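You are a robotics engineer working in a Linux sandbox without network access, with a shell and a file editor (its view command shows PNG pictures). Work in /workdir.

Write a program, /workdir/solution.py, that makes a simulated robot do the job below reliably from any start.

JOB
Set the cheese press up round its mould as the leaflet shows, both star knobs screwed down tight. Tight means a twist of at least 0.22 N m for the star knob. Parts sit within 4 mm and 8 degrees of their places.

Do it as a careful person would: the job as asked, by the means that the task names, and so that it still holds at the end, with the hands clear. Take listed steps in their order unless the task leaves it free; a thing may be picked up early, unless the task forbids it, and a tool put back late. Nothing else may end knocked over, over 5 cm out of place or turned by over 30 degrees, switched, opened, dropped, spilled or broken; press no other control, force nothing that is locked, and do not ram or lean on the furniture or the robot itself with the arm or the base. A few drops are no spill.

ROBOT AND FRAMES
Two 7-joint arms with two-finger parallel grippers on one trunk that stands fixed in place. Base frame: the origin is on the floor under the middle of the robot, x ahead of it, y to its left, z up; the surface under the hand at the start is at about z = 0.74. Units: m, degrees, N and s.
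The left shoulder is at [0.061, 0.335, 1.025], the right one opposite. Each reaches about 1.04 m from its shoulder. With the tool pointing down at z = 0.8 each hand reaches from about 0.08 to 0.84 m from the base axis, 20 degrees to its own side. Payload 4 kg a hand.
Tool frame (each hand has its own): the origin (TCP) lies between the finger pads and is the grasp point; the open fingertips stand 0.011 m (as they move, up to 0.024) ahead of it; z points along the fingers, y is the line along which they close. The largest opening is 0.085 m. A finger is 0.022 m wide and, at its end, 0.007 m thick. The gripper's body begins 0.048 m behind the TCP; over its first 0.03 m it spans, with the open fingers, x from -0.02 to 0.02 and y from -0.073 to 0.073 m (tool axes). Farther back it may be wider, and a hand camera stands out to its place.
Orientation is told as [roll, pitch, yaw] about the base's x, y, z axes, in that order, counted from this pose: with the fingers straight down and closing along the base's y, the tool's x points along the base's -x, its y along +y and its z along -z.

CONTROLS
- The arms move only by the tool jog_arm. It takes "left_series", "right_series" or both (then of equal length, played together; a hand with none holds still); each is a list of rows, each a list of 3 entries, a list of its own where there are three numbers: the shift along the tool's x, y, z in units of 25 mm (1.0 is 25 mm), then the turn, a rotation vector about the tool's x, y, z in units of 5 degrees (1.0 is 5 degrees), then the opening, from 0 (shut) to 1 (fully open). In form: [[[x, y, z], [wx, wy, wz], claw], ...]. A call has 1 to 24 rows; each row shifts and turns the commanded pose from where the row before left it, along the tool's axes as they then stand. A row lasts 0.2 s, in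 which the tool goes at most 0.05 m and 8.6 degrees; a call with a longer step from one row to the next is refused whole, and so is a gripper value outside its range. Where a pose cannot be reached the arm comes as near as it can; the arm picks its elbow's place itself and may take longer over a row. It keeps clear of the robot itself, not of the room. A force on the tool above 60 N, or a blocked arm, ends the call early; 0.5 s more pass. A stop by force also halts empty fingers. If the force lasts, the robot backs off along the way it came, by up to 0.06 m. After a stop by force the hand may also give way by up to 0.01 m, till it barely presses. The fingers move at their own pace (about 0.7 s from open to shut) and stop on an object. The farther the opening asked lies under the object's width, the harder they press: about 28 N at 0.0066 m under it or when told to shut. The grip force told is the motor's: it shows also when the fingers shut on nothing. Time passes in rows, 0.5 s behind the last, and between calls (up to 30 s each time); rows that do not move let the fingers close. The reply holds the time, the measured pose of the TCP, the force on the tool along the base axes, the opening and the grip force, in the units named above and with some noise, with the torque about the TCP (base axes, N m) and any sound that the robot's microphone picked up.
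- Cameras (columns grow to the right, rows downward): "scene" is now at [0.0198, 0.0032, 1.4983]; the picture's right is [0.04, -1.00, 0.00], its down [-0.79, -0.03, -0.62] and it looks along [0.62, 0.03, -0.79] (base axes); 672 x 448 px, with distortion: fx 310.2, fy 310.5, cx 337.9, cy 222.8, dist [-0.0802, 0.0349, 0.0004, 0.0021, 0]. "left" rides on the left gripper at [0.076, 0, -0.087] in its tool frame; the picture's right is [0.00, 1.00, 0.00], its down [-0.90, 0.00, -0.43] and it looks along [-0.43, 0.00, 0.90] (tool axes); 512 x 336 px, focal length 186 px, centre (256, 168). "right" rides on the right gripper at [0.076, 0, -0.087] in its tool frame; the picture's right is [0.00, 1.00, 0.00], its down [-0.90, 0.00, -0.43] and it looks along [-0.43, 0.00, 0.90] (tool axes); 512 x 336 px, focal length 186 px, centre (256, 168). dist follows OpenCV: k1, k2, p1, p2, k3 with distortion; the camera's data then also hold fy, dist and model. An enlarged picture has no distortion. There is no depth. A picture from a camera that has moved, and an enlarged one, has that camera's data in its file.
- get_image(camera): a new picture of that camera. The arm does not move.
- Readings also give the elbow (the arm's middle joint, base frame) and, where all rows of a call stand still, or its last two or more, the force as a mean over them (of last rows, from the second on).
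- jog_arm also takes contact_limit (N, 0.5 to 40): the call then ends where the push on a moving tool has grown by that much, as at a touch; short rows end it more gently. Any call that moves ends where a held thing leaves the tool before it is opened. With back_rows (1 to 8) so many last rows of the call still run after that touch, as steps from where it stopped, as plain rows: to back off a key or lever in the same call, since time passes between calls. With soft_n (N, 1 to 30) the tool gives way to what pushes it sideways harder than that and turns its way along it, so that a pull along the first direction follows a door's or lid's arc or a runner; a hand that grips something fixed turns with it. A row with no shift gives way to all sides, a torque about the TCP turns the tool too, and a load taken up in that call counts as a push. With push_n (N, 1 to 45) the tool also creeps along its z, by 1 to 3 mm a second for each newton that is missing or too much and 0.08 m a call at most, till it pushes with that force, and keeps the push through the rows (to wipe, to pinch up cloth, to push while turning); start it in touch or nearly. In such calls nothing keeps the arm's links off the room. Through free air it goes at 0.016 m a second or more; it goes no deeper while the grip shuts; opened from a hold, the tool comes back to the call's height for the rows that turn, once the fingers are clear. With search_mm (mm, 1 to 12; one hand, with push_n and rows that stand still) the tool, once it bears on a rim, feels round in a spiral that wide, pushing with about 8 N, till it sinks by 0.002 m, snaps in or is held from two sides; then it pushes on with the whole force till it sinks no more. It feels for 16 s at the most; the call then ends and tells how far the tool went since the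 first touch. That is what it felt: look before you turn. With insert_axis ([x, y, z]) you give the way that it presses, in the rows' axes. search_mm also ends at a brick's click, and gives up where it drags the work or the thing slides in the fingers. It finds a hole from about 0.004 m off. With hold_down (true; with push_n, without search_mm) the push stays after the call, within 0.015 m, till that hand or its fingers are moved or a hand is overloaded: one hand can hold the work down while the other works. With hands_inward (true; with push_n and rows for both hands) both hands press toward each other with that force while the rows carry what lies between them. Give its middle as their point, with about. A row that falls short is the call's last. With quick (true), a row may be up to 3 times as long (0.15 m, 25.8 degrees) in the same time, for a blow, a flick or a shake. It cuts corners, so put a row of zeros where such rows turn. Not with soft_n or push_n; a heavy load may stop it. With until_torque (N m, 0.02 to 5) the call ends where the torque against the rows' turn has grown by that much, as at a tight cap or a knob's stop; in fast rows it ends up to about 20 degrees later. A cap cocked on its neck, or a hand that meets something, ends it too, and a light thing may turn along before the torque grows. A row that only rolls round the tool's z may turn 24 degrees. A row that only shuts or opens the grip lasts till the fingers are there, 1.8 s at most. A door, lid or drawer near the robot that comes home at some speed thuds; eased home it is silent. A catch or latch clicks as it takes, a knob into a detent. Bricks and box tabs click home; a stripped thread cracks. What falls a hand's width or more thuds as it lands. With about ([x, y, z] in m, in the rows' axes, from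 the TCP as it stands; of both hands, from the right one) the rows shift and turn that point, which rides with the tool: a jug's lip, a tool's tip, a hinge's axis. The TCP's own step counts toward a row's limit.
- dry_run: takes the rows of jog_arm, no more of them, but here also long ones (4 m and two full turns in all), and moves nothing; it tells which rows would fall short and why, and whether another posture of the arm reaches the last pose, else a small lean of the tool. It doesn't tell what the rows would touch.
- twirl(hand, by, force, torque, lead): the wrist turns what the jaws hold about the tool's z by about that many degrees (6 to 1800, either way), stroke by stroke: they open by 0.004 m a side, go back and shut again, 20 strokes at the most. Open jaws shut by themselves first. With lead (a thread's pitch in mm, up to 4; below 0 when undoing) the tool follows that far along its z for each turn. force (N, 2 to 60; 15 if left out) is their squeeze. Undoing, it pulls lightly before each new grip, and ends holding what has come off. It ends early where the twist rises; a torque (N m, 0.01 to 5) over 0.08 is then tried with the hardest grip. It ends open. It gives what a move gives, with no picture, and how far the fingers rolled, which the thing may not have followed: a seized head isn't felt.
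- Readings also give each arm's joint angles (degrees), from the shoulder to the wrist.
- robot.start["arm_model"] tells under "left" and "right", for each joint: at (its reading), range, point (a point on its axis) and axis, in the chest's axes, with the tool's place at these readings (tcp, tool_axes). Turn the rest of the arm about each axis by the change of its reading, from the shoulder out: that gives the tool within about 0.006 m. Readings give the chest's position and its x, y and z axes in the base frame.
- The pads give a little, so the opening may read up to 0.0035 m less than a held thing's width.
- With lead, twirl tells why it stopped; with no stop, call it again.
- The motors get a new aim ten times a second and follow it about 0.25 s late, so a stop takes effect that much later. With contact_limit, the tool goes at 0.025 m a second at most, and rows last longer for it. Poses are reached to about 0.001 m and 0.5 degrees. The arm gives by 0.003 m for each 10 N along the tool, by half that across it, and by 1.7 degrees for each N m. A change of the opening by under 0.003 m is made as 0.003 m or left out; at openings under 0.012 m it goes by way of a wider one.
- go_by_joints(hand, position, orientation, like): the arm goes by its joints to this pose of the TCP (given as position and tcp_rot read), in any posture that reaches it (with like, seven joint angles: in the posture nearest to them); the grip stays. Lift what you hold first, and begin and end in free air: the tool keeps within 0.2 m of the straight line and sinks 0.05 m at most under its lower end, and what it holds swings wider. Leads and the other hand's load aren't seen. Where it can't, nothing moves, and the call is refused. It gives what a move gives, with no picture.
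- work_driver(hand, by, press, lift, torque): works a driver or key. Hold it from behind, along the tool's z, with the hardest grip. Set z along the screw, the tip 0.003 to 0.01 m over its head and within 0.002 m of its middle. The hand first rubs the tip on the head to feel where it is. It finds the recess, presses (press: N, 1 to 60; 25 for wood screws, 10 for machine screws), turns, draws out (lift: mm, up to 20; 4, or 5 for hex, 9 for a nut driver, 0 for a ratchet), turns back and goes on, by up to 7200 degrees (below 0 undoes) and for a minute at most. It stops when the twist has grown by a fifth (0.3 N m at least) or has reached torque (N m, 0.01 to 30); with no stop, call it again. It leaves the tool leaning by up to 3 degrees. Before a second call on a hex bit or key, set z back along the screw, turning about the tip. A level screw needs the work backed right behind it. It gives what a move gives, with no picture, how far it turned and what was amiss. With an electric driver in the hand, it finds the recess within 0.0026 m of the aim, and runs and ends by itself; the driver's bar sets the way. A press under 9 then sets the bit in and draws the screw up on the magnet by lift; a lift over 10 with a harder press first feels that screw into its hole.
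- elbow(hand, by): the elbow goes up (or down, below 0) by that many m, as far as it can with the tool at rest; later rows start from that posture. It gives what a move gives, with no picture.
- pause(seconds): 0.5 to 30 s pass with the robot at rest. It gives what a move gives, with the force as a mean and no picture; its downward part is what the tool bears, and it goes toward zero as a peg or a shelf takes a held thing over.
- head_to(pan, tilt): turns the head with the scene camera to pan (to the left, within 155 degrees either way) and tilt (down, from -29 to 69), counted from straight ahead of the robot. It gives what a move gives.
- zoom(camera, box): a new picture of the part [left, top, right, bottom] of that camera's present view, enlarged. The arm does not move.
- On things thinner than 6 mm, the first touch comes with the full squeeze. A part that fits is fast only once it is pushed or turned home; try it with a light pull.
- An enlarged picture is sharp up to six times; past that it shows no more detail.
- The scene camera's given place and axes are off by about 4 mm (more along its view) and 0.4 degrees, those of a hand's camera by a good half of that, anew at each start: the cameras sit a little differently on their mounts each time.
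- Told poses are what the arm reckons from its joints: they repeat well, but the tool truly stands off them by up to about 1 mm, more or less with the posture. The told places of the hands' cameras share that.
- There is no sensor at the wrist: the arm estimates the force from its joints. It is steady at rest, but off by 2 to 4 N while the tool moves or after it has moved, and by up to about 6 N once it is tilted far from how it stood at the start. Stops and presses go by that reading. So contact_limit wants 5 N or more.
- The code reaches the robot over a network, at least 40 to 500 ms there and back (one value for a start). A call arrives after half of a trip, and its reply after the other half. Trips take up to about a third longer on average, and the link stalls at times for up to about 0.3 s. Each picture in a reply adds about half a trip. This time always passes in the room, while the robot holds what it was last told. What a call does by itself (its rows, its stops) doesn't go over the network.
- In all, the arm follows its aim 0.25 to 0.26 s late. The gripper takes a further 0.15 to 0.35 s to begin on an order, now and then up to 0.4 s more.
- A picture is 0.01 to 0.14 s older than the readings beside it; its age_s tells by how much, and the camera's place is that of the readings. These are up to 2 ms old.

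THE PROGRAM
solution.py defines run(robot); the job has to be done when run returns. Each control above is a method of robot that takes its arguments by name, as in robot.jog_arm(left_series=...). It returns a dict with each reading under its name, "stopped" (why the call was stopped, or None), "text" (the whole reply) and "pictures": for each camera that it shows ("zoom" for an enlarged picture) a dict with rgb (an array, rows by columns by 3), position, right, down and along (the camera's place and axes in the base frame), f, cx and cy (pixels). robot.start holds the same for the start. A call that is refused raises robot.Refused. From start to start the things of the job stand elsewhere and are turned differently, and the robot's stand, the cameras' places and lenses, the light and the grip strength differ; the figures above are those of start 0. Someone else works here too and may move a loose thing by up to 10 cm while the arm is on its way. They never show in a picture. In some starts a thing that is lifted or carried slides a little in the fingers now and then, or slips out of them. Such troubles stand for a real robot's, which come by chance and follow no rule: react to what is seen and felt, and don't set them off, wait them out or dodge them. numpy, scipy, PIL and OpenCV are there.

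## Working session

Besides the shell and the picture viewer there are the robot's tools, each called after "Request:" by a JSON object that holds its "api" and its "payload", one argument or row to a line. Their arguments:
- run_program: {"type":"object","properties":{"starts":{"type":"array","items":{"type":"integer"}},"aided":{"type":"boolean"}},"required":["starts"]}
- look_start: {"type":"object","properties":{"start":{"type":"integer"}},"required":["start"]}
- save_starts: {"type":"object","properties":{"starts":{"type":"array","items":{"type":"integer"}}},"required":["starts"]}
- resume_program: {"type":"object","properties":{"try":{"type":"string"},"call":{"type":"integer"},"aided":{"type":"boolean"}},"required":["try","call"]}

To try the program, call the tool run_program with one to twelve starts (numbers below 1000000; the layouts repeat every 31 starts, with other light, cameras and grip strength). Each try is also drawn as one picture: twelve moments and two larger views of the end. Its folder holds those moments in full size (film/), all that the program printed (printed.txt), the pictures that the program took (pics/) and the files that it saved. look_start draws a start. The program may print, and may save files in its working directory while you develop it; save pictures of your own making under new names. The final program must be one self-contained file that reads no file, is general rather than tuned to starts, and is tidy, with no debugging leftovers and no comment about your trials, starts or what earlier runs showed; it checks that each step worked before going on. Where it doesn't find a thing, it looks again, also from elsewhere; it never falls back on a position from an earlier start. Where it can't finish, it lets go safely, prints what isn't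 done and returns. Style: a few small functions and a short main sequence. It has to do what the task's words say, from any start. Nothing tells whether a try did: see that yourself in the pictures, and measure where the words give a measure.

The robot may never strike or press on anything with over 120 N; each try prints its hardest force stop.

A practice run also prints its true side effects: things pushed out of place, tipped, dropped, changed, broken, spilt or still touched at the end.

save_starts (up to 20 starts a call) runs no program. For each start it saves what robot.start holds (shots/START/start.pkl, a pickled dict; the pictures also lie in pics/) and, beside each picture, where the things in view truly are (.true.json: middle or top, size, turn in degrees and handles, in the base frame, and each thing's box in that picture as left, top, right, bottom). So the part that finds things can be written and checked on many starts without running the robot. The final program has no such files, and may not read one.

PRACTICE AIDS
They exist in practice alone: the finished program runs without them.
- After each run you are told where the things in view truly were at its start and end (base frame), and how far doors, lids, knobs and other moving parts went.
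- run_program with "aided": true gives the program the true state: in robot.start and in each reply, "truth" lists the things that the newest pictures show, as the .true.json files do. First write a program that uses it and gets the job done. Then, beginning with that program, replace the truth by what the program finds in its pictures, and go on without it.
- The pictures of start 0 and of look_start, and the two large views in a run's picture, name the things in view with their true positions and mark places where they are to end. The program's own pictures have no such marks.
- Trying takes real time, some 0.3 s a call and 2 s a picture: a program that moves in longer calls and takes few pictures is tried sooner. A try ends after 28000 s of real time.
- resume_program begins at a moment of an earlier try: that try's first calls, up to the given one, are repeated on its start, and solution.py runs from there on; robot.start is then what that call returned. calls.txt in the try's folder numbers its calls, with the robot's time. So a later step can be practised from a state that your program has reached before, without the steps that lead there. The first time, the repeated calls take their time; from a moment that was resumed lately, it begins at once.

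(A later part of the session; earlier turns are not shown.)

```bash
cd /workdir/dev && cat z_dev.py y_aided.py u.py p.py build.sh final.sh lg.sh; cat /tmp/k28.py /tmp/k25.py; ls /workdir /workdir/tries 2>/dev/null | tail -50
```

```text
import pickle, time  #DEV
DEV = dict(t0=time.time(), n=0, sim=0, shots=[], truth=None, verbose=False)
np.set_printoptions(precision=2, suppress=True, linewidth=170)


def fmt(x):
    if isinstance(x, (float, np.floating)): return f"{x:.2f}"
    if isinstance(x, tuple): return "(" + " ".join(fmt(y) for y in x) + ")"
    return str(x)


def note(*a):
    line = f"[{DEV['sim']:.0f} r{time.time() - DEV['t0']:.0f} c{time.process_time():.0f}] " + " ".join(fmt(x) for x in a)
    open("log.txt", "a").write(line + "\n")


def dev_call(arm, control, arguments, reply):
    DEV["sim"] = reply["time_s"]
    DEV["text"] = reply["text"]
    DEV["joints"] = np.array(reply[arm.name + "_joint angles"])
    open("joints.txt", "a").write(f"{DEV['sim']:.0f} {arm.name} {control} {DEV['joints'].round().astype(int).tolist()} el {(np.array(reply[arm.name + '_elbow']) * 1000).round().astype(int).tolist()} at {arm.pose[:3, 3].round().astype(int).tolist()} tw {arm.twist(arm.pose):.0f} lean {angle(arm.pose[:3, 2], -Z):.0f}\n")
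    extra = [l for l in reply["text"].split("\n") if "sound" in l or "crack" in l or "thud" in l or "click" in l]
    if extra: note("  SOUND", extra)
    if reply["stopped"]: note("  STOP", arm.name, control, reply["stopped"][:95], arm.pose[:3, 3], arm.force)
    elif DEV["verbose"]: note("  ", arm.name, control, arm.pose[:3, 3], arm.force, arm.moment, arm.opening)


def dev_shot(tag, views, fits, k=2):
    """fits: list of (shape, pose)"""
    for view in views:
        im = cv2.resize(view.rgb, None, fx=k, fy=k, interpolation=cv2.INTER_CUBIC)
        for (shape, pose), col in zip(fits, [(0, 255, 0), (255, 0, 255), (0, 255, 255), (255, 255, 0)] * 9):
            for u in view.outline(shape, pose)[1]:
                cv2.circle(im, tuple(np.round((u + .5) * k - .5).astype(int).tolist()), 1, col, -1)
        DEV["n"] += 1
        cv2.imwrite(f"v{DEV['n']:03d}_{tag.replace(' ', '_')}.jpg", im[:, :, ::-1], [cv2.IMWRITE_JPEG_QUALITY, 88])
        with open("views.pkl", "ab") as f:
            pickle.dump(dict(n=DEV["n"], tag=tag, png=cv2.imencode(".png", view.rgb)[1], f=view.f, cx=view.centre[0] + .5, cy=view.centre[1] + .5,
                             pose=view.pose, tool=getattr(view, "tool", None), fits=[p for _, p in fits], opening=getattr(view, "opening", None)), f)


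def dev_truth(bench, arm):
    T = bench.robot.get_image(camera=arm.name).get("truth") if bench.robot.start.get("truth") else []
    note("   truth", [(t["name"][-4:], t["centre"], t["yaw"], t.get("tilt")) for t in T if "knob" in t["name"] and t["centre"][2] > .85 or "base" in t["name"]])


def dev_hold(arm, pinch):
    open("holds.txt", "a").write(repr((DEV["n"], arm.load.name, arm.hold.tolist())) + "\n")


NAMES = {"base": "cheese press base", "tray": "whey tray", "mould": "filled cheese mould", "follower": "blue follower disc", "pusher block": "pusher block",
         "pale bar": "pale pressure bar", "pin": "red gauge pin", "spring cup": "spring cup", "spring": "steel spring", "dark bar": "dark top bar",
         "knob": "star knob", "board": "grey parts board", "leaflet": "cheese press leaflet"}


def truth_survey(bench, truth):
    truth = sorted(truth, key=lambda t: -t["centre"][1])
    for part in bench.things:
        t = next((t for t in truth if t["name"] == NAMES[part.name]), None)
        if t is None and part.name == "leaflet":
            part.pose = bench.board.pose @ frame((0, -185, 0)) @ turn(20 * X); continue
        truth.remove(t)
        yaw = t["yaw"] + 180 if part.spin == 180 or part.name == "leaflet" else t["yaw"]
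        c = np.array(t["centre"]) * 1000
        part.pose = frame((c[0], c[1], c[2] - t["size"][2] * 500)) @ turn(yaw * Z)
        if part.name == "leaflet":
            part.pose = part.pose @ frame((0, 96, 0)) @ turn(20 * X)


def state(bench):
    return dict(poses=[None if t.pose is None else t.pose.tolist() for t in bench.things], seated=[bench.things.index(p) for p in bench.seated],
                arms=[dict(mount=a.mount.tolist(), width=a.width, off=a.lens_offset.tolist(), lens={k: float(a.lens[k]) for k in ("f", "cx", "cy")},
                           load=a.load and bench.things.index(a.load), hold=None if a.hold is None else a.hold.tolist()) for a in sorted(bench.arms, key=lambda a: a.name)],
                zs=[float(s.z) for s in bench.steps], working=bench.working and bench.working.name, sim=DEV["sim"], head_fix=bench.head_fix.tolist(),
                scene={k: float(bench.robot.start["pictures"]["scene"][k]) for k in ("f", "cx", "cy")})


class Counted:
    """Counts calls so that a saved state knows where to resume."""
    def __init__(self, robot, first=0):
        self.robot, self.start, self.Refused, self.n, self.last_move = robot, robot.start, robot.Refused, first, first
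    def __getattr__(self, name):
        def call(**k):
            self.n += 1
            if name not in ("zoom", "get_image", "dry_run"): self.last_move = self.n
            return getattr(self.robot, name)(**k)
        return call


def save_state(bench, tag):
    open("states.txt", "a").write(repr(dict(state(bench), tag=tag, call=bench.robot.last_move)) + "\n")


def resumed(robot, st):
    robot = Counted(robot, st.get("call", 0))
    pics = {n: dict(a["lens"], rgb=np.zeros((336, 512, 3), np.uint8), right=X, down=Y, along=Z, position=Z) for n, a in zip(("left", "right"), st["arms"])}
    pics["scene"] = dict(st.get("scene") or {}, rgb=np.zeros((448, 672, 3), np.uint8))
    robot.start = dict(robot.start, pictures=pics)
    bench = Bench(robot)
    for t, p in zip(bench.things, st["poses"]): t.pose = None if p is None else np.array(p)
    bench.seated = [bench.things[i] for i in st["seated"]]
    for arm, a in zip(bench.arms, st["arms"]):
        arm.mount, arm.width, arm.lens_offset = np.array(a["mount"]), a["width"], np.array(a["off"])
        arm.load = a["load"] and bench.things[a["load"]]; arm.hold = None if a["hold"] is None else np.array(a["hold"])
    bench.working = next((a for a in bench.arms if a.name == st["working"]), None)
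    bench.head_fix = np.array(st["head_fix"])
    for s, z in zip(bench.steps, st.get("zs", [])): s.z = z
    return bench


def aided_bench(robot):
    robot = Counted(robot)
    bench = Bench(robot)
    for arm in bench.arms: unfold(arm, 0)
    T = robot.get_image(camera="scene")["truth"]
    T = list(T) + [t for t in robot.start["truth"] if not any(u["name"] == t["name"] and np.allclose(u["centre"], t["centre"], atol=.005) for u in T)]
    truth_survey(bench, T)
    return bench
"""offline header: exec(open('/workdir/dev/u.py').read())"""
import glob,os,sys,json
sys.path.insert(0,'/workdir/dev')
from mont import mont
for _f in ['a_geom.py','b_view.py','c_fit.py','d_parts.py','e_arm.py','f_plan.py']+sorted(os.path.basename(x) for x in glob.glob('/workdir/dev/g_*.py'))+['h_job.py','z_dev.py','y_aided.py']:
    exec(compile(open('/workdir/dev/'+_f).read(),_f,'exec'))
def note(*a): print(*[fmt(x) for x in a])
def dev_shot(*a): pass
def load(run):
    p=sorted(glob.glob('/workdir/runs/'+run+'*'))[0]; out={}
    with open(p+'/views.pkl','rb') as f:
        while True:
            try: d=pickle.load(f)
            except EOFError: break
            out[d['n']]=d
    return out
def mk(d,pose=None):
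    v=View(dict(d,rgb=cv2.imdecode(d['png'],1)),d['pose'] if pose is None else pose,[] if d['opening'] is None else [fingers(round(d['opening'])).placed(d['tool'])]); v.tool=d['tool']; return v
def draw(v,shape,pose,col=(0,255,0),k=2,im=None):
    if im is None: im=cv2.resize(v.rgb,None,fx=k,fy=k,interpolation=cv2.INTER_CUBIC)
    for u in v.outline(shape,pose)[1]: cv2.circle(im,tuple(np.round((u+.5)*k-.5).astype(int).tolist()),1,col,-1)
    return im
"""offline views from a try's pics folder: exec after u.py"""
def pic(run,n,kind='zoom'):
    b=f'/workdir/runs/{run}/pics/{n:03d}_{kind}'
    return dict(json.load(open(b+'.json')),rgb=cv2.imread(b+'.png')[:,:,::-1].copy())
def pic_numbers(run):
    return sorted(int(os.path.basename(f).split('_')[0]) for f in glob.glob(f'/workdir/runs/{run}/pics/*_zoom.json'))
def mount_from(run,ns):
    views=[View(pic(run,n),MOUNT) for n in ns]
    pads = pair(pad().placed(frame((0, 42.65, 10.95))))
    pose, score = locate(pads, [np.eye(4)], views, grid((8, 8, 10), 1), stiff(5, .1), 1)
    return inv(pose)@MOUNT,score
def pview(run,n,mount,opening=None):
    p=pic(run,n); tool=camera_pose(p)@inv(MOUNT)
    v=View(p,tool@mount,[] if opening is None else [fingers(round(opening)).placed(tool)]); v.tool=tool; return v
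#!/bin/bash
# usage: build.sh extra files...
cd /workdir/dev
cat a_geom.py b_view.py c_fit.py d_parts.py e_arm.py f_plan.py $(ls g_*.py 2>/dev/null) h_job.py z_dev.py "$@" > ../solution.py
#!/bin/bash
# the tidy build: final.sh TARGET
cd /workdir/dev
cat a_geom.py b_view.py c_fit.py d_parts.py e_arm.py f_plan.py g_find.py h_job.py | grep -v '#DEV' > "$1"
#!/bin/bash
# lg.sh run : the essentials of each log
for d in /workdir/runs/$1*; do echo "== $(basename $d): $(grep -c . $d/log.txt) lines; $(tail -1 $d/log.txt | cut -c1-80)"; grep -E "TROUBLE|FAILED|STOP|SOUND|OFF|TIGHT|felt|strokes" $d/log.txt | grep -v "torque grew" | sed -E 's/^\[([0-9]+) r[0-9]+ c[0-9]+\] +/\1 /; s/  +/ /g; s/jog_arm stopped in//; s/\((left|right) hand\)//; s/the force on the tool changed by as much as was asked; the comma?n?/contact/' | cut -c1-170; done
exec(open('/workdir/dev/u.py').read()); exec(open('/workdir/dev/p.py').read())
R='038_start28'; ns=pic_numbers(R); print(ns[:6])
m,s=mount_from(R,ns[:2]); print(s)
base=make_base(); base.pose=frame((690,-40,750))@turn(91*Z)
def fb(ns,op):
    vs=[pview(R,n,m,op) for n in ns]
    p,s=locate(base.shape,[base.pose@turn(b*Z) for b in (0,-3,3)],vs,grid((8,8,0),1),stiff((5,5,.02),(.01,.01,1)),tries=4); print('base',ns,s,p[:3,3],heading(p[:3,0]),'rod',apply(p,ROD_X*X)); base.pose=p
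fb((294,295),22); fb((304,310),35); fb((319,322),35)
ims=[]
for group in [(303,309),(318,321),(303,309,318,321)]:
    k=make_spring(); k.pose=frame(apply(base.pose,(ROD_X,0,112)))
    vs=[pview(R,n,m,35).past([base],k) for n in group]
    pose,score=identify(k,vs); k.pose=pose; pose=max(k.twins(),key=lambda p:p[2,2])
    print(group,round(score,2),'tilt',round(angle(pose[:3,2],Z),1),pose[:3,2],'foot',pose[:3,3]-apply(base.pose,(ROD_X,0,114.5)),'mid',k.middle-apply(base.pose,(ROD_X,0,129.5)),round(evidence(k.shape,pose,vs)))
    if len(group)==2: ims+=[draw(v,k.shape,k.pose,k=3)[150:850,350:1200] for v in vs]
mont(ims,'/tmp/m.png',4,400)
for g in ((333,334),(340,341),(349,350)): fb(g,22)
for n in (293,332,339,348):
    v=pview(R,n,m,22); k=make_spring()
    pose,score=locate(k.shape,[v.tool@frame((0,0,22))@turn(180*X)@turn((0,t,0))@frame(-9*Z)@turn(s*Z) for s in range(0,360,30) for t in (0,-11,11,-22,22)],[v],grid((8,3,12),.8,v.tool[:3,:3]),stiff(3,5),.8)
    print(n,round(score,2),'tool',v.tool[:3,3],round(angle(v.tool[:3,2],-Z)),'foot',pose[:3,3],'tilt',round(angle(pose[:3,2],Z),1),'hold',(inv(v.tool)@pose)[:3,3])
exec(open('/workdir/dev/u.py').read()); exec(open('/workdir/dev/p.py').read())
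R='038_start25'; ns=pic_numbers(R); print(ns[:6])
m,s=mount_from(R,ns[:2]); print(s)
ims=[]
for tilts in [(0,14,30,90),(0,14,30,48,90)]:
  for group in [(387,389),(387,389,391),(387,389,391,395),(415,418),(800,803),(800,803,806,810),(966,968)]:
    k=make_knob(); k.tilts=tilts; k.pose=frame((440,313,747))
    vs=[pview(R,n,m,46) for n in group]; t=time.time()
    pose,score=identify(k,vs); print(tilts,group,round(score,2),round(angle(pose[:3,2],Z)),apply(pose,9.5*Z),round(evidence(k.shape,pose,vs)),round(time.time()-t,1))
/workdir:
dev
pics
runs
shots
solution.py
start0
```

```bash
cd /workdir; cat dev/x8.py
```

```text
# ---- practice only: forced drops and a loosening test
_follow, _set_up, DROPS = Arm.follow, set_up_press, []


def follow_dropping(self, poses, **o):
    if self.load and self.load.name in DROPS and len(poses) > 9 and not o:
        DROPS.remove(self.load.name)
        _follow(self, poses[:DEV["rng"].integers(3, int(len(poses) * .7))])
        note("TROUBLE forced drop", self.load.name, self.pose[:3, 3])
        w = self.width
        self.grip(self.load.width + 10)
        self.grip(w)
    return _follow(self, poses, **o)


def loosen(bench):
    for step in bench.steps[-2:]:
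        hand = Screwing(bench, step)
        arm, a0 = hand.arm, min(hand.arc, 30)
        arm.follow([hand.pose(a) for a in spaced(0, a0, 8)] + [hand.pose(a0)] * 2)
        m = [arm.moment[2]]
        arm.grip(0)
        m.append(arm.moment[2])
        g = hand.pose(a0)
        for a in np.arange(1.5, 28, 1.5):
            arm.follow([screwed(g, hand.knob.middle, -a)] * 3)
            m.append(arm.moment[2])
        arm.grip(opened(hand.knob))
        note("TIGHT loosen", (np.array(m) * 100).round().astype(int).tolist(), hand.look(-27))
        draw_off(arm)


def set_up_press(bench):
    DEV["rng"] = rng = np.random.default_rng(int(abs(bench.robot.start["pictures"]["scene"]["f"]) * 1000))
    DROPS.extend(rng.choice(["tray", "mould", "follower", "pusher block", "pale bar", "spring cup", "spring", "dark bar", "knob"], 2, replace=False).tolist())
    DROPS.extend(["pin"] * int(rng.random() < .65))
    note("TROUBLE planned drops", DROPS)
    Arm.follow = follow_dropping
    _set_up(bench)
    note("JOB DONE")
    loosen(bench)
```

```bash
cp -r /workdir/dev /tmp/dev_ctx12; cd /workdir/runs/038_start238; cat printed.txt; sed -n 355,400p calls.txt | cut -c1-260; cat /tmp/k238.py; ls
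```

```text
Trying again: the spring cup slipped out.
Trying again: the right arm was stopped on its way.
Trying again: the right arm was stopped on its way.
Trying again: the right arm was stopped on its way.
Trying again: the right arm was stopped on its way.
Trying again: the right arm was stopped on its way.
Trying again: the right arm was stopped on its way.
Trying again: the right arm was stopped on its way.
Trying again: the right arm was stopped on its way.
Trying again: the right arm was stopped on its way.
Not done: the dark bar could not be put in its place. The knobs are not tight. Parts not in place: dark bar, knob, knob.
Trying again: the right arm was stopped on its way.
Trying again: the right arm was stopped on its way.
Trying again: the right arm was stopped on its way.
Trying again: the right arm was stopped on its way.
Trying again: the right arm was stopped on its way.
Trying again: the right arm was stopped on its way.
Trying again: the right arm was stopped on its way.
Trying again: the right arm was stopped on its way.
Trying again: the right arm was stopped on its way.
355 959.4 s jog_arm
356 962.8 s jog_arm
357 963.0 s zoom
358 963.4 s zoom
359 966.1 s zoom
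360 966.5 s zoom
361 970.2 s jog_arm
362 973.4 s jog_arm
363 974.8 s jog_arm
364 976.7 s jog_arm
365 977.0 s zoom
366 977.4 s zoom
367 979.9 s zoom
368 980.3 s zoom
369 984.1 s jog_arm
370 987.4 s jog_arm
371 999.1 s jog_arm
372 1000.7 s jog_arm
373 1002.0 s jog_arm
374 1004.6 s jog_arm
375 1006.8 s jog_arm
376 1009.7 s jog_arm
377 1011.2 s jog_arm
378 1012.6 s jog_arm
379 1014.1 s jog_arm
380 1015.5 s jog_arm
381 1017.0 s jog_arm
382 1018.5 s jog_arm
383 1019.9 s jog_arm
384 1021.4 s jog_arm
385 1022.8 s jog_arm
386 1024.3 s jog_arm
387 1025.7 s jog_arm
388 1027.1 s jog_arm
389 1028.6 s jog_arm
390 1030.0 s jog_arm
391 1031.5 s jog_arm
392 1033.2 s jog_arm
exec(open('/workdir/dev/u.py').read()); exec(open('/workdir/dev/p.py').read())
R='038_start238'; ns=pic_numbers(R)
ml,s=mount_from(R,ns[:2]); mr,s2=mount_from(R,ns[2:4]); print(s,s2)
base=make_base(); base.pose=frame((735,-10,750))@turn(90*Z)
def fb(ns,op,m):
    vs=[pview(R,n,m,op) for n in ns]
    p,s=locate(base.shape,[base.pose@turn(b*Z) for b in (0,-3,3)],vs,grid((8,8,0),1),stiff((5,5,.02),(.01,.01,1)),tries=4); print('base',ns,s,p[:3,3],heading(p[:3,0])); base.pose=p
fb((388,392),21,mr)
k=make_pin(); k.pose=frame(apply(base.pose,100.5*Z)); vs=[pview(R,n,mr,21) for n in (387,391)]
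pose,score=identify(k,vs); print('pin',score,pose[:3,3]-k.pose[:3,3],angle(pose[:3,2],Z),apply(pose,64*Z)-apply(k.pose,64*Z))
b=make_bar('pale',14,4.37); vs=[pview(R,n,mr,21) for n in (388,392)]
pose,score=locate(b.shape,[base.pose@frame(96.5*Z)@turn(t*Y) for t in (0,-3,3,-5,5)],vs,grid((1,1,3),1),stiff(1,(3,3,1))); print('pale',score,difference(pose,base.pose@frame(96.5*Z)))
d=make_bar('dark',12,5)
for g in ((405,406,407),(413,414,415)):
    vs=[pview(R,n,mr,28) for n in g]; T=vs[0].tool
    g0=frame((T[0,3],T[1,3],T[2,3]-20))@turn(90*Z)
    pose,score=locate(d.shape,[g0@turn(t*Y) for t in range(-20,21,2)],vs,grid((1,70,14),1.5),stiff(5,5),1.2,10)
    print(g,'tool',T[:3,3],T[:3,2],'bar',round(score,2),pose[:3,3],'pitch',90-angle(pose[:3,0],Z),heading(pose[:3,0]),'hold',(inv(T)@pose)[:3,3])
calls.txt
film
film.png
pics
printed.txt
solution.py
```

```bash
cd /workdir/runs; for d in 038_*; do echo "== $d"; cat $d/printed.txt | sort | uniq -c | sort -rn | head -8; done; cat /tmp/k30.py /tmp/sp.py
```

```text
== 038_start229
      1 Trying again: the spring does not sit right.
      1 Trying again: the pusher block slipped out.
      1 The press is set up and both knobs are tight.
== 038_start232
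      1 The press is set up and both knobs are tight.
== 038_start235
      1 The press is set up and both knobs are tight.
== 038_start238
     18 Trying again: the right arm was stopped on its way.
      1 Trying again: the spring cup slipped out.
      1 Not done: the dark bar could not be put in its place. The knobs are not tight. Parts not in place: dark bar, knob, knob.
== 038_start24
      3 Trying again: the knob is not where it was expected.
      2 Trying again: the knob slipped out.
      1 The press is set up and both knobs are tight.
== 038_start240
      1 The press is set up and both knobs are tight.
== 038_start25
     17 Trying again: the knob is not where it was expected.
      1 Not done: the knob could not be put in its place. The knobs are not tight. Parts not in place: knob.
== 038_start26
      1 Trying again: the spring does not sit right.
      1 Trying again: the follower is not where it was expected.
      1 The press is set up and both knobs are tight.
== 038_start27
      1 The press is set up and both knobs are tight.
== 038_start28
      8 Trying again: the spring does not go in.
      1 Trying again: the spring does not sit right.
      1 Not done: the spring could not be put in its place. The knobs are not tight. Parts not in place: spring, spring, pin, dark bar, knob, knob.
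== 038_start29
      1 Trying again: the pale bar does not sit right.
      1 Trying again: the mould is not where it was expected.
      1 The press is set up and both knobs are tight.
== 038_start30
      3 Trying again: the spring is not where it was expected.
      1 Trying again: the spring slipped out.
      1 Trying again: the mould slipped out.
      1 Trying again: no way was found to take the spring.
      1 The press is set up and both knobs are tight.
exec(open('/workdir/dev/u.py').read()); exec(open('/workdir/dev/p.py').read())
R='038_start30'; ns=pic_numbers(R)
mr,s2=mount_from(R,ns[2:4]); print(s2)
ims=[]
for group in [(341,344),(341,344,349),(515,518),(515,518,522)]:
    vs=[pview(R,n,mr,35 if group[0]<400 else 46) for n in group]
    c=np.mean([v.on_level(np.array(v.rgb.shape[1::-1])/2,761) for v in vs],0)
    for start in (frame(c-15*Z),frame(c-15*Z+(4,-3,0))@turn(17*Z)):
        k=make_spring(); k.pose=start
        pose,score=identify(k,vs); k.pose=pose
        print(group,round(score,2),'tilt',round(angle(pose[:3,2],Z),1),round(heading(pose[:3,2])),k.middle,round(evidence(k.shape,pose,vs)))
    if len(group)==3: ims+=[draw(v,k.shape,k.pose,k=3)[250:800,450:1100] for v in vs]
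mont(ims,'/tmp/m.png',3,500)
exec(open('/workdir/dev/u.py').read())
def note(*a): pass
from multiprocessing import Pool
def one(run):
    V=load(run); out=[]; ns=sorted(V); i=0
    groups=[]
    while i<len(ns):
        d=V[ns[i]]; g=[d]
        while i+1<len(ns) and V[ns[i+1]]['tag']==d['tag'] and np.allclose(V[ns[i+1]]['fits'][0],d['fits'][0]): i+=1; g.append(V[ns[i]])
        groups.append(g); i+=1
    for gi,g in enumerate(groups):
        tag=g[0]['tag']
        if tag not in('see spring','see spring cup') or g[0]['fits'][0][2,3]<840 or gi+1>=len(groups) or groups[gi+1][0]['tag']!='base': continue
        base=make_base(); base.pose=groups[gi+1][0]['fits'][0]
        free=g[0]['fits'][0]; x=ROD_X*np.sign((inv(base.pose)@free)[0,3])
        cup=make_cup(); cup.pose=base.pose@frame((x,0,110.5)); pale=make_bar('pale',14,4.37); pale.pose=base.pose@frame(96.5*Z)
        k=make_spring(); seat=k.pose=base.pose@frame((x,0,114.5))
        vs=[mk(d).past([base,cup,pale],k) for d in g]
        if tag=='see spring cup': free,fs=identify(k,vs)
        else: fs=hits(k.shape,free,vs).mean()
        guesses=[seat@turn(t*Y)@turn(s*Z) for t in (0,-5,5) for s in range(0,360,30)]
        p,s=locate(k.shape,guesses,vs,grid((1.6,1.6,8),.8),stiff((.3,.3,3),(.5,.5,10)),.8)
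        mid=lambda q:(inv(seat)@q@frame(15.05*Z))[:3,3]-15.05*Z
        t=lambda q:min(angle(q[:3,2],Z),angle(q[:3,2],-Z))
        out.append((run,tag,len(g),fs,evidence(k.shape,free,vs),np.hypot(*mid(free)[:2]),mid(free)[2],t(free),s,evidence(k.shape,p,vs),np.hypot(*mid(p)[:2]),mid(p)[2],t(p)))
    return out
if __name__=='__main__':
    runs=[os.path.basename(d) for d in sorted(glob.glob('/workdir/runs/03[67]_*'))]
    with Pool(os.cpu_count()) as P: R=sum(P.map(one,runs),[])
    pickle.dump(R,open('/tmp/sp.pkl','wb'))
    for tag in ('see spring','see spring cup'):
        A=np.array([r[3:] for r in R if r[1]==tag]); print(tag,len(A))
        for j,n in enumerate('score evid lat z tilt | score evid lat z tilt'.replace('| ','').split()): print('  ',('free','seat')[j//5],n,np.percentile(A[:,j],[0,5,25,50,75,95,100]).round(2))
    for r in R:
        if r[1]=='see spring' and (r[5]>3.5 or r[7]>5 or r[8]<.36): print(r[0],r[2],np.round(r[3:],2))
```

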